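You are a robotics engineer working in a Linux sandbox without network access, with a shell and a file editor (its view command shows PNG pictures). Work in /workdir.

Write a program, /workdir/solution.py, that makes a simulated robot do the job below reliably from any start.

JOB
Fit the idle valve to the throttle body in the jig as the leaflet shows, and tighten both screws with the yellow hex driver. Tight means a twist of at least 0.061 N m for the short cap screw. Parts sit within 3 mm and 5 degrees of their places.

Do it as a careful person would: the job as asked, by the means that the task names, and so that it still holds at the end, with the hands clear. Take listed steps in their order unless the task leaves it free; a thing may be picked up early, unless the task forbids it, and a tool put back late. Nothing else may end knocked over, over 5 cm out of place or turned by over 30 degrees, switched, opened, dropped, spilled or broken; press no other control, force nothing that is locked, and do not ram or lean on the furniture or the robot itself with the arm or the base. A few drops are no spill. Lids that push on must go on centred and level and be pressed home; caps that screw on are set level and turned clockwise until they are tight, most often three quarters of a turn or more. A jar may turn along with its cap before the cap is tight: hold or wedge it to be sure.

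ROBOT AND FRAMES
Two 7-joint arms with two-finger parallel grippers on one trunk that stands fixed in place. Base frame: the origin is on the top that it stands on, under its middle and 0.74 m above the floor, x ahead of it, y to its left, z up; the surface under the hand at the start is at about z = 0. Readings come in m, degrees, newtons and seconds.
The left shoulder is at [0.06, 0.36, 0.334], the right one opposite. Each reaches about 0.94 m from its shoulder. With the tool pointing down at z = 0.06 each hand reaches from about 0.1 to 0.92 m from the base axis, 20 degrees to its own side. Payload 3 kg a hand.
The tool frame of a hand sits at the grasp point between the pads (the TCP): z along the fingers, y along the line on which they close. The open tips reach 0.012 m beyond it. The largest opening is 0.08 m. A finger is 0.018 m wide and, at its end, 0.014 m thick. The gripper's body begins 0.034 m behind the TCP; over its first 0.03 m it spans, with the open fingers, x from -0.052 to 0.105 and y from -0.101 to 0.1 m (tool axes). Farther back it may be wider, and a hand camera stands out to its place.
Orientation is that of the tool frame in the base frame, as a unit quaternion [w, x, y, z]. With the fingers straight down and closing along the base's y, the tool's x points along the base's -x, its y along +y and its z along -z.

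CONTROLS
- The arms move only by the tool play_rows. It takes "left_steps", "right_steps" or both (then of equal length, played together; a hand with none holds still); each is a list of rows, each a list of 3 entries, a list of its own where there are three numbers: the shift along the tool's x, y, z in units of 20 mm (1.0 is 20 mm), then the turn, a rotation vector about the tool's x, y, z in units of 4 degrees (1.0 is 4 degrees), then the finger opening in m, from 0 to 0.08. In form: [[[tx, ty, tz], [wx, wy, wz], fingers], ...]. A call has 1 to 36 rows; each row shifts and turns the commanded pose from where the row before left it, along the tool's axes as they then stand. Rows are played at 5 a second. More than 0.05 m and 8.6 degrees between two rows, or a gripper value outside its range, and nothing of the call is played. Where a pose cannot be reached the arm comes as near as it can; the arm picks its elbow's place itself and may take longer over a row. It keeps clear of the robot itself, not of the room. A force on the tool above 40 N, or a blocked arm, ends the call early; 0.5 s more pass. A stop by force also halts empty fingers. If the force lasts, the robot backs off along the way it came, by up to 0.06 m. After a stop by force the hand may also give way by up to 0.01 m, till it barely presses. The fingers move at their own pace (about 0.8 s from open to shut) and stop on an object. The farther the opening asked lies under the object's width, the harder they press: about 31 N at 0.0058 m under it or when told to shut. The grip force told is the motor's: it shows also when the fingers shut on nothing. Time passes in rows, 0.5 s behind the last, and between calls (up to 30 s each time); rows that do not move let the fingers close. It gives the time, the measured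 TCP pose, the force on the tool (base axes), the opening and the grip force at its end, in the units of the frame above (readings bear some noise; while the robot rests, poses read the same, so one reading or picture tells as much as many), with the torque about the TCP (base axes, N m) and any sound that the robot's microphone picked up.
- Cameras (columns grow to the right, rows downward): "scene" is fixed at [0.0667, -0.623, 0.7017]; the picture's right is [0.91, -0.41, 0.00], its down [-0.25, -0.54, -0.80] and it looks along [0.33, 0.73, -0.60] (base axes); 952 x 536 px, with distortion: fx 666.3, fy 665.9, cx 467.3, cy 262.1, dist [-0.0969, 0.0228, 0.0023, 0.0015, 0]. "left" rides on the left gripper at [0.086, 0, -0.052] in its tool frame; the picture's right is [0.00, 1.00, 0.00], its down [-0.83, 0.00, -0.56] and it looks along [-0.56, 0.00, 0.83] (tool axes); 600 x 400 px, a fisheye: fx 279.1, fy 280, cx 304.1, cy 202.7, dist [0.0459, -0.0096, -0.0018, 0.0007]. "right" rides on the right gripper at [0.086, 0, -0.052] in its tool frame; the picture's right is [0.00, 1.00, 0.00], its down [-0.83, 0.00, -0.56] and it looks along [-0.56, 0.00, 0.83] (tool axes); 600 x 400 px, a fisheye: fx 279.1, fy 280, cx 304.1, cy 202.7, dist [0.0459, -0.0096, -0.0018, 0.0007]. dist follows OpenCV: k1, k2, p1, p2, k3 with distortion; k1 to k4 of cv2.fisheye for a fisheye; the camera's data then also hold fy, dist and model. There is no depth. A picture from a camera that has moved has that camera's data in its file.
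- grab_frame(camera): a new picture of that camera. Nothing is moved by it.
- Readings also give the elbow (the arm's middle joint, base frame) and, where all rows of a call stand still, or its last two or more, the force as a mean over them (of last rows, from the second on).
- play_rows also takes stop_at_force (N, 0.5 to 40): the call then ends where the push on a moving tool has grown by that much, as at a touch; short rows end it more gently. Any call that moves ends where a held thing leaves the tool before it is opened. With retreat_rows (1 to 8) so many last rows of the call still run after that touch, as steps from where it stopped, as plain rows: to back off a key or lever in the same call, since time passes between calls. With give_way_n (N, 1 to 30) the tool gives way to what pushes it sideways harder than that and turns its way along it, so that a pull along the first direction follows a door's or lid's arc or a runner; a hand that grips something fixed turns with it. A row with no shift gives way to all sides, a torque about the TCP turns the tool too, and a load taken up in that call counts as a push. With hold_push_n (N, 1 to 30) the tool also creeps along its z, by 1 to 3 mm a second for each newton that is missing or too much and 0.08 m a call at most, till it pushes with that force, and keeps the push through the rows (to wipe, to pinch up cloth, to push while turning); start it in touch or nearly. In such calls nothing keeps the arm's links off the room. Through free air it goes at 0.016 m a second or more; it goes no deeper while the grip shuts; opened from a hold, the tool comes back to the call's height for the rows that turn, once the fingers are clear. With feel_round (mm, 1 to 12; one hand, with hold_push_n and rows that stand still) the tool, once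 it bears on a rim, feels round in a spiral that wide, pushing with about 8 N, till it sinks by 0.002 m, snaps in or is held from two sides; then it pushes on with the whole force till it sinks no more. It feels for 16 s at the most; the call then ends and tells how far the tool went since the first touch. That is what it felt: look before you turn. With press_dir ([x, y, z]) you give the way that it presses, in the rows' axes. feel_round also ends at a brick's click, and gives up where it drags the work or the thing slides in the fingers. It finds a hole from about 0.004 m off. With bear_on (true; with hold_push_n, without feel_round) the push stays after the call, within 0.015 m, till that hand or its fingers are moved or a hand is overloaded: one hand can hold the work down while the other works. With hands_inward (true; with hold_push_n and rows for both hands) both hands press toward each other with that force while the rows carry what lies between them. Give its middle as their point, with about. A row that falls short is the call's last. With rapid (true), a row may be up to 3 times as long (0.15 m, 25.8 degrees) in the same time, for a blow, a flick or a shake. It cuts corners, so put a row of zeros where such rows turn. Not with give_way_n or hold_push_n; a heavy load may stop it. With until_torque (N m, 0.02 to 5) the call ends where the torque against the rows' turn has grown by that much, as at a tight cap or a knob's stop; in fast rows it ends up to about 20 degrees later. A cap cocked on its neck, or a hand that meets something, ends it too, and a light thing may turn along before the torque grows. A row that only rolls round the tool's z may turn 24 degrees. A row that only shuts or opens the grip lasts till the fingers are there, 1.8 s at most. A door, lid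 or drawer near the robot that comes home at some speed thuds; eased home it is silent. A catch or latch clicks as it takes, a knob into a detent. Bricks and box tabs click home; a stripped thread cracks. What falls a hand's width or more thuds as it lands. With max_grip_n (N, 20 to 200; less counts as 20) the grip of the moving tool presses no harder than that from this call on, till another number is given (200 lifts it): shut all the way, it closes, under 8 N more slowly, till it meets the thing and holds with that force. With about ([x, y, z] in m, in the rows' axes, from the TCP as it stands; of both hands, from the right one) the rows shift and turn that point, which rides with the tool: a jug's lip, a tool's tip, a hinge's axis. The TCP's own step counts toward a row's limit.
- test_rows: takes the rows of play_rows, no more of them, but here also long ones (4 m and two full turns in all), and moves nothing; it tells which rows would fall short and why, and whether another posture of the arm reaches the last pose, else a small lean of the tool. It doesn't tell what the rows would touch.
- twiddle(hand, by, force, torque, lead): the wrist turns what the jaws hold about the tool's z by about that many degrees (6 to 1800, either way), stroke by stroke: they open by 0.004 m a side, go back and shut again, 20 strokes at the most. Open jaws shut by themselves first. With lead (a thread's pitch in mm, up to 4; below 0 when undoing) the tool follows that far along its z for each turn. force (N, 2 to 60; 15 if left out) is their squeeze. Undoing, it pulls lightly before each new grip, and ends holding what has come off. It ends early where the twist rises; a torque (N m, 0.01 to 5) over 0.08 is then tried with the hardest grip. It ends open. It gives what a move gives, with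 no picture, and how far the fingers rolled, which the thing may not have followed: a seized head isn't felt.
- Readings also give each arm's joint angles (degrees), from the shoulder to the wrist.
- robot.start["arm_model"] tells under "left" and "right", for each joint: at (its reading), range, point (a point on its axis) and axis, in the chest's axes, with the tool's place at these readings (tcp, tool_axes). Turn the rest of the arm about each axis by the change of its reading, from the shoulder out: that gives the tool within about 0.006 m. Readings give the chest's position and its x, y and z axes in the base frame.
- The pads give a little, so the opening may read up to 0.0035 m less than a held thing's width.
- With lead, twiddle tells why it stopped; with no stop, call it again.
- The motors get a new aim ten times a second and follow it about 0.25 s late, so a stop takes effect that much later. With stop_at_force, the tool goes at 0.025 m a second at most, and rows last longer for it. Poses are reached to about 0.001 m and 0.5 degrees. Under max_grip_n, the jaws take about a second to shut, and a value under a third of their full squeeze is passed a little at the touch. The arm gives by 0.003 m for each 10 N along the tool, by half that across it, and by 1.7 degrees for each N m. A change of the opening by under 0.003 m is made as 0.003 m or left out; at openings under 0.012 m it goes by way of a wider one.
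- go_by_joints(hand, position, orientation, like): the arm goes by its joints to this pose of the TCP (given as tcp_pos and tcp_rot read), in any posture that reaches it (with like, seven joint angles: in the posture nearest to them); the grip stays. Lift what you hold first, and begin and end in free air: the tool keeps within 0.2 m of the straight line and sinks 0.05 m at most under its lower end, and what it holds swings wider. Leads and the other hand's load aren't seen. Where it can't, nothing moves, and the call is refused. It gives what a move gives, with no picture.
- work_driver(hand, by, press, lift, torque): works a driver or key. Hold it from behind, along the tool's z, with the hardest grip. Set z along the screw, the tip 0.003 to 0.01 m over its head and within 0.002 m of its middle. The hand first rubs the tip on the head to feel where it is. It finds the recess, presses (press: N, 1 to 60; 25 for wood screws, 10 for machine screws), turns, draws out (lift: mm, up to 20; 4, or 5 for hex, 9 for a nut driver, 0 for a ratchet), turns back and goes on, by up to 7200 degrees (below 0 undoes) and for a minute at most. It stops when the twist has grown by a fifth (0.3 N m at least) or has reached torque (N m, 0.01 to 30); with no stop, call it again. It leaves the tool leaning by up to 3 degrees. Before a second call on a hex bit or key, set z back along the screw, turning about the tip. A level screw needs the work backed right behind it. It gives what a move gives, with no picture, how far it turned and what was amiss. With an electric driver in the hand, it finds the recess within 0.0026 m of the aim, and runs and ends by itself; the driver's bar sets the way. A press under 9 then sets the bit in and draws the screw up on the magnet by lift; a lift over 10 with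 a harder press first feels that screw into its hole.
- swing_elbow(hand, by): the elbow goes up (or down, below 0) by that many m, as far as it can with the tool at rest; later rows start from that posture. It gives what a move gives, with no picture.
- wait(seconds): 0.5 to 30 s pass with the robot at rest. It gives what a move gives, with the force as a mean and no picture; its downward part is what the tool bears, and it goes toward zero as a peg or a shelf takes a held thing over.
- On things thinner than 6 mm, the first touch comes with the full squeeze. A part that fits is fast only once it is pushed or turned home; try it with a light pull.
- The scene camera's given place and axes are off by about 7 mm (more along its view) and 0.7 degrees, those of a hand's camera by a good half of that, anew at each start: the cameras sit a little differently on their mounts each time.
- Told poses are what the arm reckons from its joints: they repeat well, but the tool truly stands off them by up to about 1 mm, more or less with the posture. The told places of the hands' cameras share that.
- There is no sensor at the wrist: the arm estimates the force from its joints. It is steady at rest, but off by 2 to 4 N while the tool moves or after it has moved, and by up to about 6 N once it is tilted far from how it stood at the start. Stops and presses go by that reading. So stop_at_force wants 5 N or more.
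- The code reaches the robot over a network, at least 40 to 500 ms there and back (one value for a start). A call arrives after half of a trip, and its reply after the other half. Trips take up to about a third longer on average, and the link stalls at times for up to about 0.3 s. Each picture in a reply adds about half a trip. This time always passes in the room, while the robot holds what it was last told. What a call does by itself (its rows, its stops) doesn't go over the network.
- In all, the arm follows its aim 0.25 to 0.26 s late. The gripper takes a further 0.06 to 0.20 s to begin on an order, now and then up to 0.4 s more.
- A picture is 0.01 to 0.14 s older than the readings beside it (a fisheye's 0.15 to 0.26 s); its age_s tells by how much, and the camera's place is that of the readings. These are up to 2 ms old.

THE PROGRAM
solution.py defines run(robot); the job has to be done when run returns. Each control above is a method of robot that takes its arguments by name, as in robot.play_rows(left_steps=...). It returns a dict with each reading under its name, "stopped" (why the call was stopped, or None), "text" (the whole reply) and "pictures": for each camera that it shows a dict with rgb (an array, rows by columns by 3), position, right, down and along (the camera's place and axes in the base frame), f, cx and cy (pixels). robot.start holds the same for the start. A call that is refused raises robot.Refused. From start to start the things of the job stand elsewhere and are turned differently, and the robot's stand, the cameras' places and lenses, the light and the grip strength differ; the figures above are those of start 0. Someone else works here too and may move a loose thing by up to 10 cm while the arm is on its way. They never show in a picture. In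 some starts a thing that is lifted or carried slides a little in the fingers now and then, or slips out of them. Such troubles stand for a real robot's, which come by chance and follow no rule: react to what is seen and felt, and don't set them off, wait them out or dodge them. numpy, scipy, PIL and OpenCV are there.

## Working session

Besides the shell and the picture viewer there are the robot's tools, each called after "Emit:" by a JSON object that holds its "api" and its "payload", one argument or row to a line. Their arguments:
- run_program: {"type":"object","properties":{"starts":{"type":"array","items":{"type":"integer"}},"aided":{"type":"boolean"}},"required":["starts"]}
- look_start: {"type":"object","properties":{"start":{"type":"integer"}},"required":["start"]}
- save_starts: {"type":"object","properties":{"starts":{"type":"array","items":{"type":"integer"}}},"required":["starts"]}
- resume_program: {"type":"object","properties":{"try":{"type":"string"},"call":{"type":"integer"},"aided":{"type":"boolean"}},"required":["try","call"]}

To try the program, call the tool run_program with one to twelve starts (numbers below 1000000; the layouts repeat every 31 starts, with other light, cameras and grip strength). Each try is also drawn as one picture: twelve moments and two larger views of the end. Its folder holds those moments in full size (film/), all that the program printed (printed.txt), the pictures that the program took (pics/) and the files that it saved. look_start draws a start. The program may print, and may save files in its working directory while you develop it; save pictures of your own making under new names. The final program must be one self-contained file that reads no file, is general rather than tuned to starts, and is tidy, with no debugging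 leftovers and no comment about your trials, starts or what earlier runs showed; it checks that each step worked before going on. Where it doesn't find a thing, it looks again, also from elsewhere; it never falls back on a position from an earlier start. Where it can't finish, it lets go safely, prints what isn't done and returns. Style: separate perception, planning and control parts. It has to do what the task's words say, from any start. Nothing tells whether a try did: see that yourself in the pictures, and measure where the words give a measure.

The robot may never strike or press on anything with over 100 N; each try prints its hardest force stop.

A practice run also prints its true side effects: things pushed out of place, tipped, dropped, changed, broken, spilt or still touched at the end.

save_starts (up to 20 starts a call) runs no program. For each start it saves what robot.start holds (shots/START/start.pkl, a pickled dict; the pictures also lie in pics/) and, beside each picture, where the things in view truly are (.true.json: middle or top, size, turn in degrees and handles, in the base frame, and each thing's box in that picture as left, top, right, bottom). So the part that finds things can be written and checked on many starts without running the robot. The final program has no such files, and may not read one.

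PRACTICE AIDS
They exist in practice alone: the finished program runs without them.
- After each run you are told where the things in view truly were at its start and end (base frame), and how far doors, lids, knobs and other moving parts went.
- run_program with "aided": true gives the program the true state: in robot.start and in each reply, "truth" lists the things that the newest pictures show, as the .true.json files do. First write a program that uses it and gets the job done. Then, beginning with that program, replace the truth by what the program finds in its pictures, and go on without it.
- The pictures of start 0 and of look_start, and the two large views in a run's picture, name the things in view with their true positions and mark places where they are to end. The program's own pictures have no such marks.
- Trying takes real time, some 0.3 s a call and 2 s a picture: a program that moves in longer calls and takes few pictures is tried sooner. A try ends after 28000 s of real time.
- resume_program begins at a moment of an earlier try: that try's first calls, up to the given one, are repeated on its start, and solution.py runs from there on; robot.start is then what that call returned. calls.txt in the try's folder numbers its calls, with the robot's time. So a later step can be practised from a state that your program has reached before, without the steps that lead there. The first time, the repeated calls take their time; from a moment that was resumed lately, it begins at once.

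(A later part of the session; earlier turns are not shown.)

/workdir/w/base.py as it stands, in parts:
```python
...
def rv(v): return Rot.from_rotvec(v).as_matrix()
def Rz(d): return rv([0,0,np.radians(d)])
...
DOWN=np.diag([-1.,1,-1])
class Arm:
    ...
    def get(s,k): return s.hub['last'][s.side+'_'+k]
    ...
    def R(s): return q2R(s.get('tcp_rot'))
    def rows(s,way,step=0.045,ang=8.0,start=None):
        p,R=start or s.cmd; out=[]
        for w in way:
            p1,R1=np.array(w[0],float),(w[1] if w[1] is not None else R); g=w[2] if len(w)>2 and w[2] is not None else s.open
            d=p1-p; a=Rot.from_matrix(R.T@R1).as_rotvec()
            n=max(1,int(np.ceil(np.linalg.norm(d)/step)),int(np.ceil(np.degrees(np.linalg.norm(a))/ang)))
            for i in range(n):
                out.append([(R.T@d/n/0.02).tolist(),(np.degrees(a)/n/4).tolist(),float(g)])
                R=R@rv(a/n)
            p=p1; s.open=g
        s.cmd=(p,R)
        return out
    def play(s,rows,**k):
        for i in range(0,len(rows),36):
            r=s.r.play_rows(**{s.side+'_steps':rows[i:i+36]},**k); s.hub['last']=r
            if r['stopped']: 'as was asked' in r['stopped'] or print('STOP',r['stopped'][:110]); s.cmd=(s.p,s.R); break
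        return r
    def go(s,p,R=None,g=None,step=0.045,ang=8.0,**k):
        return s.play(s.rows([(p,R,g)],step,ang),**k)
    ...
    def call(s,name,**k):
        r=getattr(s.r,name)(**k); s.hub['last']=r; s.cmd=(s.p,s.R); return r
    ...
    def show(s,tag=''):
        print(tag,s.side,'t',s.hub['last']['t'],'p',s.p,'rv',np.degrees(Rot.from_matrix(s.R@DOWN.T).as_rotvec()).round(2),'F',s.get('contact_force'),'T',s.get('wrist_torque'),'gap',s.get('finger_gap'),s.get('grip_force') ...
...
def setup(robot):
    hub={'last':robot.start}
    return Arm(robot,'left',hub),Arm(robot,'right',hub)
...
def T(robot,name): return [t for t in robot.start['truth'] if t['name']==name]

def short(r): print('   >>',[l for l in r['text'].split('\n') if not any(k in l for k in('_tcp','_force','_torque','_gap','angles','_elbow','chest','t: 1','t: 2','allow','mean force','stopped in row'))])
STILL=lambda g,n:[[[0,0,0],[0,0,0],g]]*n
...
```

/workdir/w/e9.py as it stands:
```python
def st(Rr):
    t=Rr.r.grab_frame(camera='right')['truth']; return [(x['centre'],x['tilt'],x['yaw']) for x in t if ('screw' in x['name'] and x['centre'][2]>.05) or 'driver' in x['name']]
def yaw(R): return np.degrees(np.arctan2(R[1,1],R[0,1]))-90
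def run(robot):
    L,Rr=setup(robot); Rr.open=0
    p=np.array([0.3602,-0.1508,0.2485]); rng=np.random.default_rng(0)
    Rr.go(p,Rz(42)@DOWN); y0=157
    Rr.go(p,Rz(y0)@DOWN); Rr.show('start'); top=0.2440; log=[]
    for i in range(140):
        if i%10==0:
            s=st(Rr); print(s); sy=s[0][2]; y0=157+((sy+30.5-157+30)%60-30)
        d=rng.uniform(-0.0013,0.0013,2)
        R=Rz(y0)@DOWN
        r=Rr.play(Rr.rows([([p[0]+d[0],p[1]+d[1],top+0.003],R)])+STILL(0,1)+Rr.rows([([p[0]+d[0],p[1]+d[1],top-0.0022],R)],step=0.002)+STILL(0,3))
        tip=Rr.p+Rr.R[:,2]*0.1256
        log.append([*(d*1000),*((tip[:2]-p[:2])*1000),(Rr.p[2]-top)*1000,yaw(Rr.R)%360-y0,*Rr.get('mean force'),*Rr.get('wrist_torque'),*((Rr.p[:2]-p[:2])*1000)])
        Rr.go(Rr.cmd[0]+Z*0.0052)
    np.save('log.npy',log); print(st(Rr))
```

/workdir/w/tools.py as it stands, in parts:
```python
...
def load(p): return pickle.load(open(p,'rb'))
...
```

```bash
cd /workdir
python3 - <<'EOF'
s=open('w/base.py').read()
old=s[s.index("            for i in range(n):\n                out.append"):s.index("        s.cmd=(p,R)\n        return out")]
new='''            p0,R0=p,R
            for i in range(1,n+1):
                t=np.round(R.T@(p0+d*i/n-p),4); w_=np.round(np.degrees(Rot.from_matrix(R.T@R0@rv(a*i/n)).as_rotvec()),2)
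                out.append([(t/0.02).tolist(),(w_/4).tolist(),float(g)])
                p=p+R@t; R=R@rv(np.radians(w_))
            s.open=g
'''
open('w/base.py','w').write(s.replace(old,new))
s=open('w/e9.py').read()
s=s.replace("range(140)","range(160)").replace("top-0.0022","top-0.0020")
open('w/e9.py','w').write(s)
EOF
cat w/base.py w/e9.py > solution.py
```

```text
(no output)
```

Emit:
{"api": "resume_program", "payload": {
  "try": "011_start47",
  "call": 100,
  "aided": true
}}

```text
start 47: the program ran to its end; ended at 697 s after 339 calls; force stops 0; side effects: idle driver is still touched; picture: runs/021_start47/film.png
truly, at the start (base frame, m): valve slide middle [0.249, 0.115, 0.012], turned -99.0 degrees; stepper motor middle [0.383, 0.178, 0.03], turned 66.0 degrees; retaining plate middle [0.29, 0.025, 0.016], turned -90.0 degrees; short cap screw middle [0.229, -0.067, 0.003], turned 61.0 degrees; short cap screw middle [0.397, -0.302, 0.003], turned 69.0 degrees; small hex driver middle [0.4, -0.435, 0.08], turned -90.0 degrees; idle valve leaflet middle [0.608, -0.119, 0.133], turned -88.0 degrees
truly, at the end (base frame, m): stepper motor middle [0.36, -0.175, 0.117], turned 70.0 degrees; retaining plate middle [0.36, -0.175, 0.107], turned -89.0 degrees; short cap screw middle [0.36, -0.151, 0.108], turned -50.0 degrees; short cap screw middle [0.397, -0.302, 0.003], turned 69.0 degrees; small hex driver middle [0.358, -0.149, 0.2], turned 161.0 degrees; idle valve leaflet middle [0.608, -0.119, 0.133], turned -88.0 degrees
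start right t 164.2 p [ 0.36   -0.151   0.2487] rv [  0.32   0.   156.82] F [-0.3, 0.5, -1.1] T [-0.03, 0.0, 0.03] gap 0.0266 20.7 J [40.8, -25.5, -6.3, 157.9, -3.4, 47.5, -119.4]
[([0.36, -0.151, 0.108], 0, -47.0), ([0.359, -0.15, 0.199], 0, 157.0)]
[([0.36, -0.151, 0.108], 0, -47.0), ([0.359, -0.15, 0.198], 0, 163.0)]
[([0.36, -0.151, 0.108], 0, -47.0), ([0.36, -0.151, 0.198], 0, 163.0)]
[([0.36, -0.151, 0.108], 0, -48.0), ([0.359, -0.151, 0.198], 0, 163.0)]
[([0.36, -0.151, 0.108], 0, -48.0), ([0.36, -0.15, 0.198], 0, 163.0)]
[([0.36, -0.151, 0.108], 0, -48.0), ([0.36, -0.149, 0.198], 0, 162.0)]
[([0.36, -0.151, 0.108], 0, -49.0), ([0.36, -0.151, 0.199], 0, 162.0)]
[([0.36, -0.151, 0.108], 0, -49.0), ([0.36, -0.15, 0.199], 0, 161.0)]
[([0.36, -0.151, 0.108], 0, -49.0), ([0.36, -0.151, 0.199], 0, 161.0)]
[([0.36, -0.151, 0.108], 0, -49.0), ([0.36, -0.149, 0.199], 0, 161.0)]
[([0.36, -0.151, 0.108], 0, -49.0), ([0.36, -0.15, 0.199], 0, 161.0)]
[([0.36, -0.151, 0.108], 0, -49.0), ([0.36, -0.149, 0.199], 0, 161.0)]
[([0.36, -0.151, 0.108], 0, -49.0), ([0.359, -0.148, 0.199], 0, 161.0)]
[([0.36, -0.151, 0.108], 0, -49.0), ([0.36, -0.149, 0.2], 1, 161.0)]
[([0.36, -0.151, 0.108], 0, -50.0), ([0.36, -0.149, 0.199], 1, 161.0)]
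[([0.36, -0.151, 0.108], 0, -50.0), ([0.359, -0.149, 0.2], 1, 161.0)]
[([0.36, -0.151, 0.108], 0, -50.0), ([0.358, -0.149, 0.2], 1, 161.0)]
```

```bash
cd /workdir; cat > w/pm.py <<'EOF'
import numpy as np,cv2,sys
np.set_printoptions(precision=2,suppress=True,linewidth=200,threshold=100000)
L=np.load(sys.argv[1]); print((L[:,2:4]-L[:,:2]).mean(0),(L[:,2:4]-L[:,:2]).std(0))
im=np.full((700,1400,3),255,np.uint8)
for k,(a,b) in enumerate(((0,1),(2,3))):
    for l in L:
        c=(0,160,0) if l[4]<-1.2 else (0,160,255) if l[4]<-0.4 else (0,0,255)
        u=(int(350+700*k+l[a]*130),int(350-l[b]*130)); cv2.circle(im,u,5,c,-1); cv2.putText(im,'%.1f'%l[4],(u[0]+5,u[1]),0,0.35,(0,0,0))
    for g in range(-2,3): cv2.line(im,(350+700*k+g*130,0),(350+700*k+g*130,700),(200,200,200)); cv2.line(im,(700*k,350+g*130),(700*k+690,350+g*130),(200,200,200))
cv2.imwrite('w/a.png',im)
for lo,hi in((-9,-1.2),(-1.2,-.4),(-.4,9)):
    m=(L[:,4]>lo)&(L[:,4]<=hi); print(m.sum(),L[m].mean(0),L[m].std(0),sep='\n')
EOF
python3 w/pm.py runs/021_start47/log.npy
```

```text
[0.05 0.49] [0.3  0.35]
83
[ 0.32 -0.22  0.4   0.19 -1.54 -0.07 -0.67 -0.24  0.25  0.04  0.02  0.03  0.51 -0.27]
[0.68 0.76 0.69 0.83 0.27 0.23 0.78 0.69 0.9  0.1  0.12 0.07 0.72 0.81]
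35
[-0.09  0.29 -0.05  0.79 -0.82 -0.12 -0.85 -0.6   2.05  0.04  0.01  0.04  0.15  0.32]
[0.8  0.58 0.86 0.66 0.2  0.14 0.76 0.72 0.88 0.1  0.1  0.07 0.84 0.62]
42
[-0.1   0.54 -0.09  1.18 -0.1  -0.1  -1.4  -0.66  3.31 -0.    0.05  0.07  0.34  0.67]
[0.77 0.67 0.88 0.8  0.2  0.19 0.86 0.87 1.29 0.1  0.1  0.07 0.82 0.69]
```

View /workdir/w/a.png

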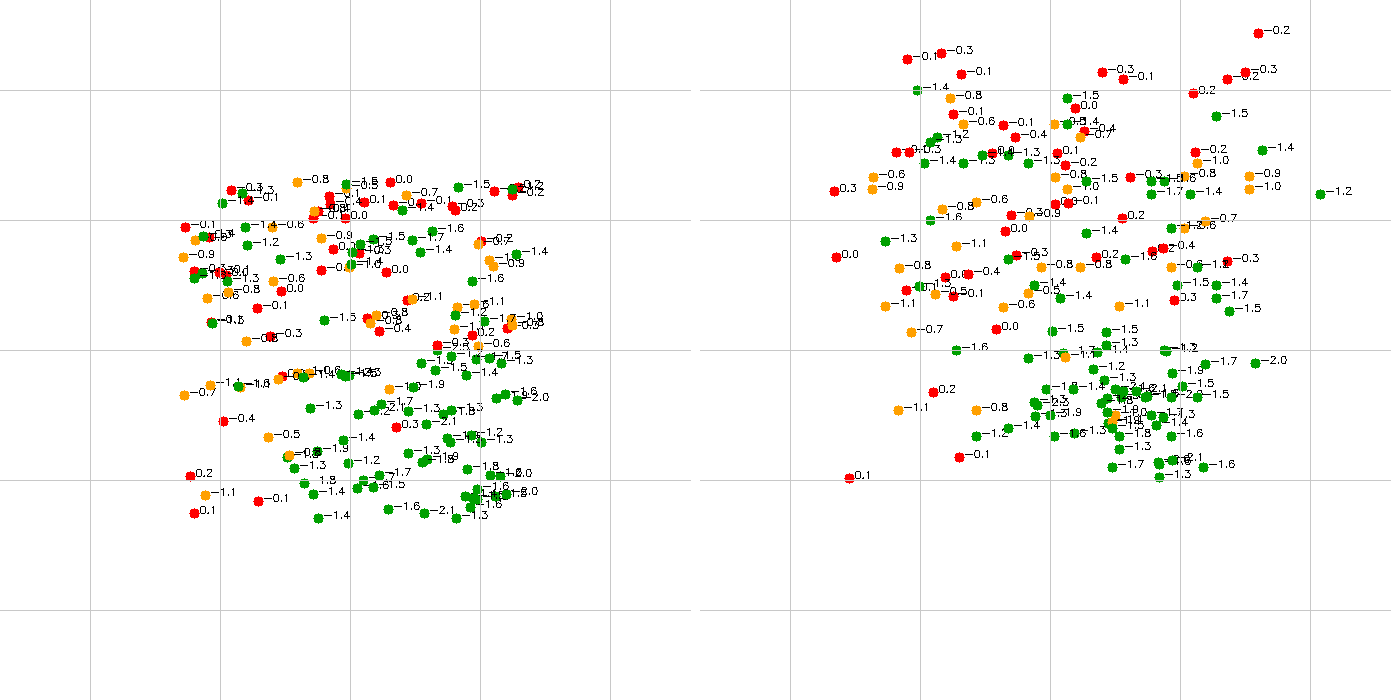

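```bash
cd /workdir && python3 -c "
import numpy as np
np.set_printoptions(precision=1,suppress=True,linewidth=200,threshold=100000)
L=np.load('runs/021_start47/log.npy')
for i in range(0,160,1): print(i,L[i,[0,1,2,3,4,8]], end='  |  ' if i%3<2 else '\n')"
```

```text
0 [ 0.4 -0.6  1.   0.4  0.3  3.8]  |  1 [-1.2 -1.3 -1.5 -1.   0.1  5. ]  |  2 [0.8 1.1 0.6 1.  0.2 4.6]
3 [ 0.3  0.6 -0.3  0.9  0.   4.7]  |  4 [0.1 1.1 0.1 1.5 0.1 5.6]  |  5 [ 0.8 -1.3  0.8 -1.  -1.3 -0.4]
6 [ 0.9 -1.2  0.8 -0.9 -1.6 -0.6]  |  7 [ 0.6 -0.8  0.5 -0.6 -1.9 -1.4]  |  8 [0.9 0.1 0.8 0.8 0.2 3.9]
9 [-0.5 -0.2 -0.4  0.2  0.   5.7]  |  10 [-1.2 -1.  -0.9 -0.3  0.2  4.5]  |  11 [0.4 0.4 0.4 0.7 0.2 3.8]
12 [ 0.3 -0.3  0.5 -0.5 -1.   1.6]  |  13 [1.3 1.3 1.1 2.  0.2 4.3]  |  14 [ 0.5  0.4  0.5 -0.6 -1.1  1.9]
15 [ 0.5 -0.3  0.6 -0.4 -1.9  0.1]  |  16 [-0.9  0.6 -1.6  0.7  0.   2.7]  |  17 [ 0.1 -0.5  0.3 -0.2 -1.2  0.1]
18 [-0.   1.  -0.4  1.5  0.   3.9]  |  19 [ 1.1 -0.4  0.9 -0.2 -1.9 -0.2]  |  20 [ 0.2 -0.5  0.5 -0.3 -2.1 -1.1]
21 [ 0.2 -0.4  0.1 -0.  -1.7 -0.9]  |  22 [-0.3  1.  -0.7  1.8 -0.1  5.1]  |  23 [-0.7  0.3 -0.7  0.4 -0.1  4.9]
24 [-1.1  0.9 -1.7  1.2  0.3  2.1]  |  25 [ 0.7 -0.7  0.4 -0.5 -1.9 -0.7]  |  26 [ 1.  -1.1  0.2 -0.6 -1.3 -0.9]
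27 [-0.4 -0.9 -0.1 -0.5 -1.3 -0.3]  |  28 [-0.1  0.8  0.   1.1  0.   3.5]  |  29 [-0.7 -1.2 -0.7 -0.8 -0.1  3.6]
30 [-0.2 -0.8  0.  -0.5 -1.9 -0.2]  |  31 [-1.1  0.2 -1.1  0.5 -0.1  2.5]  |  32 [-0.5  0.4 -0.8  0.6  0.   4.8]
33 [-0.8  1.1 -0.7  2.1 -0.1  5.5]  |  34 [-0.4 -1.  -0.  -0.3 -1.8  0.8]  |  35 [ 0.3  1.1  0.1  1.1 -0.1  2. ]
36 [-0.2  1.2 -0.4  1.7 -0.1  2.1]  |  37 [-0.  -0.2 -0.1 -0.4 -2.3 -0.5]  |  38 [0.3 1.3 0.2 1.9 0.  4. ]
39 [ 1.2 -0.1  0.4 -0.2 -1.3  2.2]  |  40 [ 0.7 -0.   0.4 -0.4 -2.5 -0.4]  |  41 [ 0.1  0.7  0.4  2.1 -0.3  2.8]
42 [-0.2  0.6  0.1  1.4 -0.2  2.4]  |  43 [ 0.5  1.1  0.6  2.1 -0.1  1.2]  |  44 [-1.   0.6 -1.2  1.5 -0.1  4.1]
45 [ 1.1  1.2  1.6  2.4 -0.2  2.8]  |  46 [-1.3  0.9 -1.1  2.2 -0.1  3. ]  |  47 [ 1.3  1.2  1.4  2.1 -0.2  2.8]
48 [-0.9  1.2 -0.8  2.3 -0.3  3.8]  |  49 [ 1.   0.8  1.1  1.5 -0.2  3.6]  |  50 [-0.1 -0.7  0.4 -0.  -1.4 -0.1]
51 [ 0.8  1.1  1.5  2.1 -0.3  1.7]  |  52 [-0.6  0.1 -0.3  1.  -0.3  2.7]  |  53 [-0.1  1.1  0.3  1.7 -0.4  2.8]
54 [-1.2  0.6 -1.1  1.5 -0.3  1.5]  |  55 [ 0.3 -1.2  0.6 -0.3 -1.6  0.7]  |  56 [ 0.6 -1.3  0.7 -0.3 -2.1 -0.5]
57 [ 0.7  0.   1.4  0.7 -0.3  1.7]  |  58 [ 1.1 -1.1  1.  -0.3 -1.5 -0.8]  |  59 [ 0.9 -1.1  0.8 -0.6 -1.4 -0.4]
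60 [-0.4 -0.2  0.1 -0.1 -1.1  0.4]  |  61 [ 1.2  0.2  0.6  1.3 -0.3  2.9]  |  62 [-0.6 -0.7 -0.9  0.4 -0.5  1.3]
63 [ 1.  -0.7  0.9 -0.5 -1.3  0.7]  |  64 [-1.  -0.6 -0.6  0.6 -0.4  2. ]  |  65 [ 0.2  0.1  0.9  0.8 -0.4  0.5]
66 [ 0.8  0.2  0.5  0.3 -1.1  0.8]  |  67 [-0.6 -0.2 -0.2  0.4 -0.5  2.6]  |  68 [ 0.8  0.3  1.   0.9 -0.6  3.8]
69 [ 1.2 -0.3  0.8 -0.4 -1.6  0.2]  |  70 [ 0.1  0.2 -0.3  0.7 -0.3  2.5]  |  71 [ 0.9 -0.9  0.7 -0.4 -1.8  0.1]
72 [-0.2  1.1 -0.3  1.6 -0.4  1.5]  |  73 [-1.2  0.8 -1.4  1.3 -0.6  3.6]  |  74 [-0.2  0.9 -0.2  1.  -0.9  2.7]
75 [-1.3 -0.4 -1.1  0.1 -0.7  1.5]  |  76 [-1.1  0.4 -0.6  1.1 -0.6  1.7]  |  77 [-0.6  0.5 -0.6  1.1 -0.6  2.3]
78 [ 1.2 -1.   0.9 -0.4 -2.  -0.3]  |  79 [ 0.9 -1.1  1.1 -0.4 -1.5 -0.7]  |  80 [-0.3 -0.2 -0.4  0.3 -0.6  4.2]
81 [-0.   1.2  0.   1.7 -0.5  2.9]  |  82 [ 0.7 -0.5  0.4 -0.4 -1.8 -0.8]  |  83 [-0.6  0.9 -0.7  1.7 -0.6  0.9]
84 [ 1.   0.   0.9  0.6 -0.6  0.6]  |  85 [-0.4  1.3 -0.8  1.9 -0.8  2.1]  |  86 [-0.5 -0.8 -0.1 -0.4 -1.3  0.8]
87 [ 1.   0.8  1.2  1.  -0.7  3. ]  |  88 [ 0.4  1.2  0.2  1.6 -0.7  3.1]  |  89 [ 1.1  0.6  1.5  1.3 -0.9  1.3]
90 [ 0.9 -0.7  0.9 -0.  -1.2  0.7]  |  91 [-0.9  0.4 -0.8  1.1 -0.8  1.7]  |  92 [ 0.6 -0.9  0.5 -0.7 -1.8 -0.7]
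93 [-0.3  1.1  0.   1.3 -0.8  3.1]  |  94 [ 0.2  0.2  0.2  0.6 -0.8  1.9]  |  95 [-0.8  0.1 -1.2  0.6 -0.8  1.6]
96 [ 0.1 -1.1  0.  -0.7 -1.6 -0.3]  |  97 [ 1.3  0.2  1.   1.3 -0.8  2.6]  |  98 [-1.3  0.7 -1.4  1.2 -0.9  2.1]
99 [ 1.2  0.2  1.5  1.2 -1.   1.7]  |  100 [-0.5 -0.8 -0.6 -0.5 -0.8  1.4]  |  101 [ 0.4 -0.8  0.5 -0.8 -1.3 -1.3]
102 [ 0.2  0.3 -0.1  0.6 -0.8  2. ]  |  103 [ 1.2 -1.1  0.8 -0.9 -2.  -1. ]  |  104 [-0.   0.6  0.1  1.2 -1.   1.5]
105 [-0.8 -0.3 -0.7  0.8 -1.1  1.7]  |  106 [-1.1  0.6 -1.   0.5 -1.3  1.9]  |  107 [-1.1 -0.3 -1.3  0.3 -1.1  2.9]
108 [ 1.  -0.1  1.2 -0.1 -1.7 -0.2]  |  109 [ 1.1  0.7  1.1  1.4 -1.   1.3]  |  110 [ 1.1 -1.   0.9 -0.7 -1.6 -0.8]
111 [-1.1 -1.1 -1.2 -0.5 -1.1  1.9]  |  112 [ 1.   0.3  1.1  0.6 -1.1  2.1]  |  113 [-0.  -0.9 -0.6 -0.7 -1.2  1. ]
114 [ 0.5 -0.5  0.4  0.  -1.3  1.2]  |  115 [ 0.5 -0.1  0.4  0.1 -1.5  1.4]  |  116 [ 0.   0.8 -0.2  1.4 -1.3  1.4]
117 [-1.1  0.2 -1.3  0.8 -1.3  2.2]  |  118 [-0.8  0.8 -0.9  1.6 -1.2  1.3]  |  119 [-0.   1.3  0.1  1.9 -1.5  2.3]
120 [-0.8  1.2 -0.7  1.4 -1.3  0.1]  |  121 [ 0.8 -0.   1.1  0.6 -1.2  1.1]  |  122 [ 0.8  0.3  0.9  0.9 -1.2  0.4]
123 [ 0.4  1.1  0.1  1.7 -1.4  1.9]  |  124 [-1.1  0.9 -1.   1.4 -1.4  1.3]  |  125 [-0.3 -0.5 -0.2 -0.1 -1.3  1.1]
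126 [ 1.3  0.7  1.6  1.5 -1.4  0.3]  |  127 [-0.  -0.2  0.   0.1 -1.5  1.2]  |  128 [ 1.  -1.1  1.2 -0.9 -1.6 -0.6]
129 [ 0.5  0.8  1.1  1.2 -1.4  0.1]  |  130 [ 0.8 -0.5  0.9 -0.  -1.3  1.4]  |  131 [ 0.8 -0.7  0.9 -0.  -1.3  1.7]
132 [-0.4 -0.2 -0.1  0.5 -1.4 -0.6]  |  133 [ 0.1 -1.   0.5 -0.9 -1.7 -1.4]  |  134 [-0.2 -1.3  0.2 -0.3 -1.4 -0.2]
135 [ 0.6  0.9  0.9  1.3 -1.6  0.8]  |  136 [-0.9  0.5 -0.9  1.6 -1.3  0.6]  |  137 [ 0.8  1.3  1.3  1.8 -1.5  0.2]
138 [ 0.9 -0.2  1.3  0.5 -1.4  0.8]  |  139 [ 1.2  1.2  2.1  1.2 -1.2  1.1]  |  140 [ 0.   0.7  0.3  0.9 -1.4  0.6]
141 [ 1.1 -0.1  1.4  0.3 -1.5  1. ]  |  142 [ 0.9  0.5  0.6  0.7 -1.6  1.1]  |  143 [-0.5  0.7 -0.3  1.5 -1.3  1.4]
144 [ 0.2 -1.1  0.5 -0.6 -1.5 -0.7]  |  145 [-0.3 -1.1 -0.3 -0.6 -1.4 -0. ]  |  146 [-0.1 -0.2  0.1  0.4 -1.4  0.9]
147 [-0.2  0.2 -0.3  0.7 -1.5  1. ]  |  148 [-1.   1.1 -1.   2.  -1.4  0.1]  |  149 [ 0.5  0.8  0.8  1.2 -1.7 -0.1]
150 [ 1.   0.2  1.3  0.4 -1.7 -0.1]  |  151 [-1.2  0.5 -0.9  1.  -1.6  0.7]  |  152 [ 0.2  0.8  0.3  1.3 -1.5 -0. ]
153 [ 0.1  0.8  0.8  1.3 -1.5 -0.7]  |  154 [ 1.3 -0.4  1.6 -0.1 -2.  -0.4]  |  155 [-0.9 -0.3 -0.7 -0.  -1.6  0.5]
156 [ 0.7 -0.2  1.   0.5 -1.5  1.1]  |  157 [ 0.2 -1.   0.8 -0.5 -1.7 -0.1]  |  158 [ 0.6 -0.6  0.9 -0.9 -2.1 -1. ]
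159 [-0.8  0.9 -0.5  1.5 -1.4 -0.1]  |  
```

```bash
cd /workdir
cat > w/e9.py <<'EOF'
def st(Rr):
    t=Rr.r.grab_frame(camera='right')['truth']; return [(x['centre'],x['tilt'],x['yaw']) for x in t if ('screw' in x['name'] and x['centre'][2]>.05) or 'driver' in x['name']]
def yaw(R): return np.degrees(np.arctan2(R[1,1],R[0,1]))-90
def turn(A,deg,**k):
    n=int(np.ceil(abs(deg)/24)); w=round(deg/n,2); A.cmd=(A.cmd[0],A.cmd[1]@Rz(w*n)); return A.play([[[0,0,0],[0,0,w/4],0]]*n,**k)
def run(robot):
    L,Rr=setup(robot); Rr.open=0
    p=np.array([0.3606,-0.1514,0.2485]); rng=np.random.default_rng(0)
    Rr.go(p,Rz(42)@DOWN); y0=163
    Rr.go(p,Rz(y0)@DOWN); Rr.show('start'); top=0.2442
    pat=[(0,0)]*2+[(np.cos(a),np.sin(a)) for a in np.radians([0,180,60,240,120,300])]
    for i in range(14):
        for k in range(24):
            d=np.array(pat[k%8])*0.0009; R=Rz(y0+[0,-8,8][k//8])@DOWN
            Rr.play(Rr.rows([([p[0]+d[0],p[1]+d[1],top+0.003],R)])+STILL(0,1)+Rr.rows([([p[0]+d[0],p[1]+d[1],top-0.0022],R)],step=0.002)+STILL(0,3))
            print('  probe',k,((Rr.p-[p[0],p[1],top])*1000).round(1),round(yaw(Rr.R),1),Rr.get('mean force'))
            if Rr.p[2]<top-0.0012: break
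            Rr.go(Rr.cmd[0]+Z*0.0052)
        p[:2]+=d*0.7; y0+=[0,-8,8][k//8]
        T0=Rr.get('wrist_torque')[2]
        r=turn(Rr,244,hold_push_n=5,until_torque=0.3); short(r)
        print(i,r['t'],Rr.p,round((Rr.p[2]-top)*1000,1),round(yaw(Rr.R)),Rr.get('contact_force'),T0,Rr.get('wrist_torque')[2],Rr.get('joint angles')[6],st(Rr))
        if r['stopped']: break
        top=Rr.p[2]+0.003; Rr.cmd=(np.array([Rr.cmd[0][0],Rr.cmd[0][1],Rr.p[2]-0.0012]),Rr.cmd[1])
        Rr.go([Rr.cmd[0][0],Rr.cmd[0][1],top+0.003],Rr.cmd[1]@Rz(-3)); turn(Rr,-241)
    for i in range(2):
        r=Rr.call('wait',seconds=2); 
        print(i,Rr.p,round(yaw(Rr.R),1),Rr.get('contact_force'),Rr.get('wrist_torque')[2],Rr.get('finger_gap'),st(Rr))
EOF
cat w/base.py w/e9.py > solution.py
```

```text
(no output)
```

Emit:
{"api": "resume_program", "payload": {
  "try": "011_start47",
  "call": 100,
  "aided": true
}}

```text
start 47: the program ran to its end; ended at 295 s after 70 calls; force stops 0; side effects: idle driver is still touched; picture: runs/022_start47/film.png
truly, at the start (base frame, m): valve slide middle [0.249, 0.115, 0.012], turned -99.0 degrees; stepper motor middle [0.383, 0.178, 0.03], turned 66.0 degrees; retaining plate middle [0.29, 0.025, 0.016], turned -90.0 degrees; short cap screw middle [0.229, -0.067, 0.003], turned 61.0 degrees; short cap screw middle [0.397, -0.302, 0.003], turned 69.0 degrees; small hex driver middle [0.4, -0.435, 0.08], turned -90.0 degrees; idle valve leaflet middle [0.608, -0.119, 0.133], turned -88.0 degrees
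truly, at the end (base frame, m): stepper motor middle [0.36, -0.175, 0.117], turned 70.0 degrees; retaining plate middle [0.36, -0.175, 0.107], turned -89.0 degrees; short cap screw middle [0.36, -0.151, 0.104], turned -83.0 degrees; short cap screw middle [0.397, -0.302, 0.003], turned 69.0 degrees; small hex driver middle [0.36, -0.151, 0.187], turned 124.0 degrees; idle valve leaflet middle [0.608, -0.119, 0.133], turned -88.0 degrees
, 76.0), ([0.36, -0.152, 0.191], 1, -81.0)]
  probe 0 [ 0.  -0.2 -2.6] -197.2 [-0.67, -1.19, -0.61]
   >> []
1 197.0 [ 0.3606 -0.1523  0.2403] -3.5 -81 [-2.4, -0.4, 4.6] 0.07 -0.08 99.5 [([0.36, -0.151, 0.107], 0, -164.0), ([0.36, -0.152, 0.191], 1, -81.0)]
  probe 0 [-0.3  0.1 -3. ] -197.1 [-1.25, 0.47, -1.69]
   >> []
2 207.6 [ 0.3605 -0.1529  0.2395] -3.8 -81 [-3.8, -0.8, 2.8] 0.0 0.13 100.1 [([0.36, -0.151, 0.107], 0, -45.0), ([0.36, -0.152, 0.19], 1, -81.0)]
  probe 0 [0.2 0.5 0.1] -197.2 [-3.02, -0.98, 4.8]
  probe 1 [0.3 0.1 0. ] -197.1 [-1.14, -0.56, 4.78]
  probe 2 [ 1.4 -0.3 -0.2] -197.1 [-2.26, -0.48, 4.39]
  probe 3 [-1.   0.2 -2.8] -197.1 [-1.25, 0.49, 0.07]
   >> []
3 227.7 [ 0.3596 -0.152   0.2388] -3.7 -81 [-0.1, -1.3, 3.4] 0.07 0.09 100.9 [([0.36, -0.151, 0.106], 0, 76.0), ([0.36, -0.152, 0.19], 1, -81.0)]
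  probe 0 [ 0.2 -0.1 -2.2] -196.9 [-0.13, -1.25, -1.7]
   >> []
4 238.2 [ 0.3602 -0.1521  0.2387] -3.1 -81 [-2.1, 0.3, 5.4] 0.01 0.04 101.0 [([0.36, -0.151, 0.106], 0, -164.0), ([0.36, -0.152, 0.189], 1, -81.0)]
  probe 0 [ 0.4  0.1 -2.8] -197.1 [-1.21, -1.03, -1.38]
   >> []
5 248.6 [ 0.3603 -0.1521  0.2377] -4.0 -81 [-1.0, 0.1, 3.5] 0.12 -0.02 101.1 [([0.36, -0.151, 0.105], 0, -44.0), ([0.36, -0.152, 0.189], 1, -81.0)]
  probe 0 [-0.3  0.1 -2.4] -196.9 [-1.56, -0.28, -0.69]
   >> []
6 259.0 [ 0.3598 -0.1522  0.2374] -3.3 -81 [-0.5, -0.5, 2.7] 0.07 0.09 101.1 [([0.36, -0.151, 0.105], 0, 76.0), ([0.36, -0.152, 0.188], 1, -81.0)]
  probe 0 [-0.1  0.  -2.7] -196.9 [-0.99, -0.26, -0.91]
   >> []
7 269.6 [ 0.3597 -0.1517  0.237 ] -3.4 -82 [-0.7, -0.6, 5.3] 0.02 -0.01 101.7 [([0.36, -0.151, 0.104], 0, -164.0), ([0.36, -0.152, 0.188], 0, -81.0)]
  probe 0 [ 0.4  0.2 -2.9] -196.8 [-0.36, 0.3, 0.49]
   >> []
8 279.9 [ 0.3602 -0.1523  0.2363] -3.7 -81 [-1.9, -1.0, 6.7] -0.01 0.02 101.2 [([0.36, -0.151, 0.104], 0, -43.0), ([0.36, -0.152, 0.187], 1, -81.0)]
  probe 0 [ 0.1  0.2 -2.8] -196.9 [-0.5, -1.71, -0.64]
STOP stopped in row 3 (right hand): the torque grew by the amount asked; the commanded pose is now the measured one
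   >> []
9 288.0 [ 0.3602 -0.1518  0.2361] -3.2 -236 [-0.3, -0.2, 0.7] 0.06 -0.01 -87.4 [([0.36, -0.151, 0.104], 0, -83.0), ([0.36, -0.151, 0.187], 0, 124.0)]
0 [ 0.3603 -0.1519  0.2361] -235.8 [-0.4, -0.3, 0.7] 0.01 0.0266 [([0.36, -0.151, 0.104], 0, -83.0), ([0.36, -0.151, 0.187], 0, 124.0)]
1 [ 0.3603 -0.1519  0.2361] -235.8 [-0.3, -0.2, 0.5] 0.01 0.0266 [([0.36, -0.151, 0.104], 0, -83.0), ([0.36, -0.151, 0.187], 0, 124.0)]
```

```bash
cd /workdir; cat runs/022_start47/printed.txt | cut -c1-300 | head -120
```

```text
start right t 164.2 p [ 0.3603 -0.1514  0.2482] rv [  0.    -0.33 162.75] F [-0.6, 0.5, -0.9] T [-0.02, 0.01, -0.03] gap 0.0266 20.6 J [41.8, -25.6, -7.4, 158.1, -4.2, 47.2, -124.9]
  probe 0 [0.3 0.5 0.3] -197.2 [-1.95, -1.77, 5.05]
  probe 1 [0.4 0.6 0.2] -197.2 [-1.4, -0.53, 3.89]
  probe 2 [ 1.4 -0.1  0.2] -197.2 [-1.97, -0.57, 4.48]
  probe 3 [-0.6 -0.2 -1.2] -197.1 [-0.92, -1.62, 0.52]
  probe 4 [1.  0.5 0.1] -197.1 [-2.41, -1.16, 5.31]
  probe 5 [-0.6 -0.6 -2. ] -197.1 [0.22, -0.49, -1.69]
   >> []
0 186.7 [ 0.3604 -0.1521  0.2408] -3.4 -81 [-2.5, -0.5, 3.9] 0.07 0.09 98.5 [([0.36, -0.151, 0.108], 0, 76.0), ([0.36, -0.152, 0.191], 1, -81.0)]
  probe 0 [ 0.  -0.2 -2.6] -197.2 [-0.67, -1.19, -0.61]
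   >> []
1 197.0 [ 0.3606 -0.1523  0.2403] -3.5 -81 [-2.4, -0.4, 4.6] 0.07 -0.08 99.5 [([0.36, -0.151, 0.107], 0, -164.0), ([0.36, -0.152, 0.191], 1, -81.0)]
  probe 0 [-0.3  0.1 -3. ] -197.1 [-1.25, 0.47, -1.69]
   >> []
2 207.6 [ 0.3605 -0.1529  0.2395] -3.8 -81 [-3.8, -0.8, 2.8] 0.0 0.13 100.1 [([0.36, -0.151, 0.107], 0, -45.0), ([0.36, -0.152, 0.19], 1, -81.0)]
  probe 0 [0.2 0.5 0.1] -197.2 [-3.02, -0.98, 4.8]
  probe 1 [0.3 0.1 0. ] -197.1 [-1.14, -0.56, 4.78]
  probe 2 [ 1.4 -0.3 -0.2] -197.1 [-2.26, -0.48, 4.39]
  probe 3 [-1.   0.2 -2.8] -197.1 [-1.25, 0.49, 0.07]
   >> []
3 227.7 [ 0.3596 -0.152   0.2388] -3.7 -81 [-0.1, -1.3, 3.4] 0.07 0.09 100.9 [([0.36, -0.151, 0.106], 0, 76.0), ([0.36, -0.152, 0.19], 1, -81.0)]
  probe 0 [ 0.2 -0.1 -2.2] -196.9 [-0.13, -1.25, -1.7]
   >> []
4 238.2 [ 0.3602 -0.1521  0.2387] -3.1 -81 [-2.1, 0.3, 5.4] 0.01 0.04 101.0 [([0.36, -0.151, 0.106], 0, -164.0), ([0.36, -0.152, 0.189], 1, -81.0)]
  probe 0 [ 0.4  0.1 -2.8] -197.1 [-1.21, -1.03, -1.38]
   >> []
5 248.6 [ 0.3603 -0.1521  0.2377] -4.0 -81 [-1.0, 0.1, 3.5] 0.12 -0.02 101.1 [([0.36, -0.151, 0.105], 0, -44.0), ([0.36, -0.152, 0.189], 1, -81.0)]
  probe 0 [-0.3  0.1 -2.4] -196.9 [-1.56, -0.28, -0.69]
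   >> []
6 259.0 [ 0.3598 -0.1522  0.2374] -3.3 -81 [-0.5, -0.5, 2.7] 0.07 0.09 101.1 [([0.36, -0.151, 0.105], 0, 76.0), ([0.36, -0.152, 0.188], 1, -81.0)]
  probe 0 [-0.1  0.  -2.7] -196.9 [-0.99, -0.26, -0.91]
   >> []
7 269.6 [ 0.3597 -0.1517  0.237 ] -3.4 -82 [-0.7, -0.6, 5.3] 0.02 -0.01 101.7 [([0.36, -0.151, 0.104], 0, -164.0), ([0.36, -0.152, 0.188], 0, -81.0)]
  probe 0 [ 0.4  0.2 -2.9] -196.8 [-0.36, 0.3, 0.49]
   >> []
8 279.9 [ 0.3602 -0.1523  0.2363] -3.7 -81 [-1.9, -1.0, 6.7] -0.01 0.02 101.2 [([0.36, -0.151, 0.104], 0, -43.0), ([0.36, -0.152, 0.187], 1, -81.0)]
  probe 0 [ 0.1  0.2 -2.8] -196.9 [-0.5, -1.71, -0.64]
STOP stopped in row 3 (right hand): the torque grew by the amount asked; the commanded pose is now the measured one
   >> []
9 288.0 [ 0.3602 -0.1518  0.2361] -3.2 -236 [-0.3, -0.2, 0.7] 0.06 -0.01 -87.4 [([0.36, -0.151, 0.104], 0, -83.0), ([0.36, -0.151, 0.187], 0, 124.0)]
0 [ 0.3603 -0.1519  0.2361] -235.8 [-0.4, -0.3, 0.7] 0.01 0.0266 [([0.36, -0.151, 0.104], 0, -83.0), ([0.36, -0.151, 0.187], 0, 124.0)]
1 [ 0.3603 -0.1519  0.2361] -235.8 [-0.3, -0.2, 0.5] 0.01 0.0266 [([0.36, -0.151, 0.104], 0, -83.0), ([0.36, -0.151, 0.187], 0, 124.0)]
```

```bash
cd /workdir && cp w/e9.py w/e11.py
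tail -9 runs/022_start47/calls.txt
cat > w/e9.py <<'EOF'
def st(Rr):
    t=Rr.r.grab_frame(camera='right')['truth']; return [(x['centre'],x['tilt'],x['yaw']) for x in t if ('screw' in x['name'] and x['centre'][2]>.05) or 'driver' in x['name']]
def yaw(R): return np.degrees(np.arctan2(R[1,1],R[0,1]))-90
def turn(A,deg,**k):
    n=int(np.ceil(abs(deg)/24)); w=round(deg/n,2); A.cmd=(A.cmd[0],A.cmd[1]@Rz(w*n)); return A.play([[[0,0,0],[0,0,w/4],0]]*n,**k)
def run(robot):
    L,Rr=setup(robot); Rr.open=0
    print(robot.start['text'][:1500])
    Rr.go(Rr.p-Z*0.001)
    for i in range(30):
        r=Rr.play([[[0,0,0],[0,0,0.5],0]]+STILL(0,3)); 
        print(i,Rr.p,round(yaw(Rr.R),1),Rr.get('contact_force'),Rr.get('wrist_torque'),Rr.get('finger_gap'),st(Rr),r.get('sound'),[k for k in r if 'left' not in k and 'right' not in k and 'chest' not in k])
EOF
cat w/base.py w/e9.py > solution.py
```

```text
162 281.2 s play_rows
163 284.2 s play_rows
164 286.5 s play_rows
165 288.0 s play_rows
166 288.2 s grab_frame
167 291.1 s wait
168 291.3 s grab_frame
169 294.2 s wait
170 294.5 s grab_frame
```

Emit:
{"api": "resume_program", "payload": {
  "try": "022_start47",
  "call": 165,
  "aided": true
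}}

```text
start 47: the program ran to its end; ended at 346 s after 61 calls; force stops 0; side effects: idle driver is still touched; picture: runs/023_start47/film.png
truly, at the start (base frame, m): valve slide middle [0.249, 0.115, 0.012], turned -99.0 degrees; stepper motor middle [0.383, 0.178, 0.03], turned 66.0 degrees; retaining plate middle [0.29, 0.025, 0.016], turned -90.0 degrees; short cap screw middle [0.229, -0.067, 0.003], turned 61.0 degrees; short cap screw middle [0.397, -0.302, 0.003], turned 69.0 degrees; small hex driver middle [0.4, -0.435, 0.08], turned -90.0 degrees; idle valve leaflet middle [0.608, -0.119, 0.133], turned -88.0 degrees
truly, at the end (base frame, m): stepper motor middle [0.36, -0.175, 0.117], turned 71.0 degrees; retaining plate middle [0.359, -0.175, 0.107], turned -93.0 degrees; short cap screw middle [0.36, -0.151, 0.104], turned -124.0 degrees; short cap screw middle [0.397, -0.302, 0.003], turned 69.0 degrees; small hex driver middle [0.36, -0.15, 0.187], turned 77.0 degrees; idle valve leaflet middle [0.608, -0.119, 0.133], turned -88.0 degrees
109.0), ([0.36, -0.151, 0.187], 0, 92.0)] None ['stopped', 'text', 't', 'truth', 'pictures']
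18 [ 0.3603 -0.1517  0.2359] 87.1 [-1.9, -1.8, -0.2] [-0.12, -0.08, 0.61] 0.0277 [([0.36, -0.151, 0.104], 0, -111.0), ([0.36, -0.151, 0.187], 0, 91.0)] None ['stopped', 'text', 't', 'truth', 'pictures']
19 [ 0.36   -0.152   0.2359] 85.2 [-2.9, -0.7, 1.4] [-0.19, -0.13, 0.6] 0.0277 [([0.36, -0.151, 0.104], 0, -112.0), ([0.36, -0.151, 0.187], 0, 89.0)] None ['stopped', 'text', 't', 'truth', 'pictures']
20 [ 0.36   -0.1522  0.2359] 83.2 [0.2, -2.3, -0.4] [0.16, -0.02, 0.65] 0.0281 [([0.36, -0.151, 0.104], 0, -113.0), ([0.36, -0.151, 0.187], 0, 88.0)] None ['stopped', 'text', 't', 'truth', 'pictures']
21 [ 0.36   -0.1519  0.2359] 81.3 [-1.4, -0.1, 2.3] [0.06, 0.08, 0.71] 0.0281 [([0.36, -0.151, 0.104], 0, -114.0), ([0.36, -0.151, 0.187], 0, 87.0)] None ['stopped', 'text', 't', 'truth', 'pictures']
22 [ 0.3599 -0.1519  0.2359] 78.2 [-0.6, -0.1, 0.7] [0.12, 0.14, 0.55] 0.0284 [([0.36, -0.151, 0.104], 0, -117.0), ([0.36, -0.151, 0.187], 0, 84.0)] None ['stopped', 'text', 't', 'truth', 'pictures']
23 [ 0.36   -0.1519  0.2359] 76.2 [0.2, 0.7, -0.5] [0.14, 0.14, 0.67] 0.0284 [([0.36, -0.151, 0.104], 0, -119.0), ([0.36, -0.151, 0.187], 0, 83.0)] None ['stopped', 'text', 't', 'truth', 'pictures']
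24 [ 0.3599 -0.1519  0.2359] 74.3 [-1.3, -0.6, 0.3] [-0.01, -0.06, 0.55] 0.0284 [([0.36, -0.151, 0.104], 0, -120.0), ([0.36, -0.151, 0.187], 0, 81.0)] None ['stopped', 'text', 't', 'truth', 'pictures']
25 [ 0.3599 -0.152   0.2359] 72.4 [0.2, -0.4, -0.7] [0.02, -0.12, 0.57] 0.0284 [([0.36, -0.151, 0.104], 0, -121.0), ([0.36, -0.151, 0.187], 0, 80.0)] None ['stopped', 'text', 't', 'truth', 'pictures']
26 [ 0.3599 -0.1519  0.2359] 70.0 [-1.5, -0.8, 3.5] [-0.03, 0.01, 0.57] 0.0288 [([0.36, -0.151, 0.104], 0, -122.0), ([0.36, -0.151, 0.187], 0, 79.0)] None ['stopped', 'text', 't', 'truth', 'pictures']
27 [ 0.3598 -0.1521  0.2359] 68.5 [-1.5, -1.0, 0.4] [0.01, -0.12, 0.51] 0.0292 [([0.36, -0.151, 0.104], 0, -123.0), ([0.36, -0.151, 0.187], 0, 78.0)] None ['stopped', 'text', 't', 'truth', 'pictures']
28 [ 0.3602 -0.1517  0.2359] 66.3 [-0.6, -2.9, 0.0] [0.21, 0.15, 0.63] 0.0292 [([0.36, -0.151, 0.104], 0, -124.0), ([0.36, -0.15, 0.187], 1, 77.0)] None ['stopped', 'text', 't', 'truth', 'pictures']
29 [ 0.36   -0.1521  0.2359] 64.5 [-2.1, -3.0, -0.4] [0.2, -0.09, 0.7] 0.0295 [([0.36, -0.151, 0.104], 0, -124.0), ([0.36, -0.15, 0.187], 1, 77.0)] None ['stopped', 'text', 't', 'truth', 'pictures']
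```

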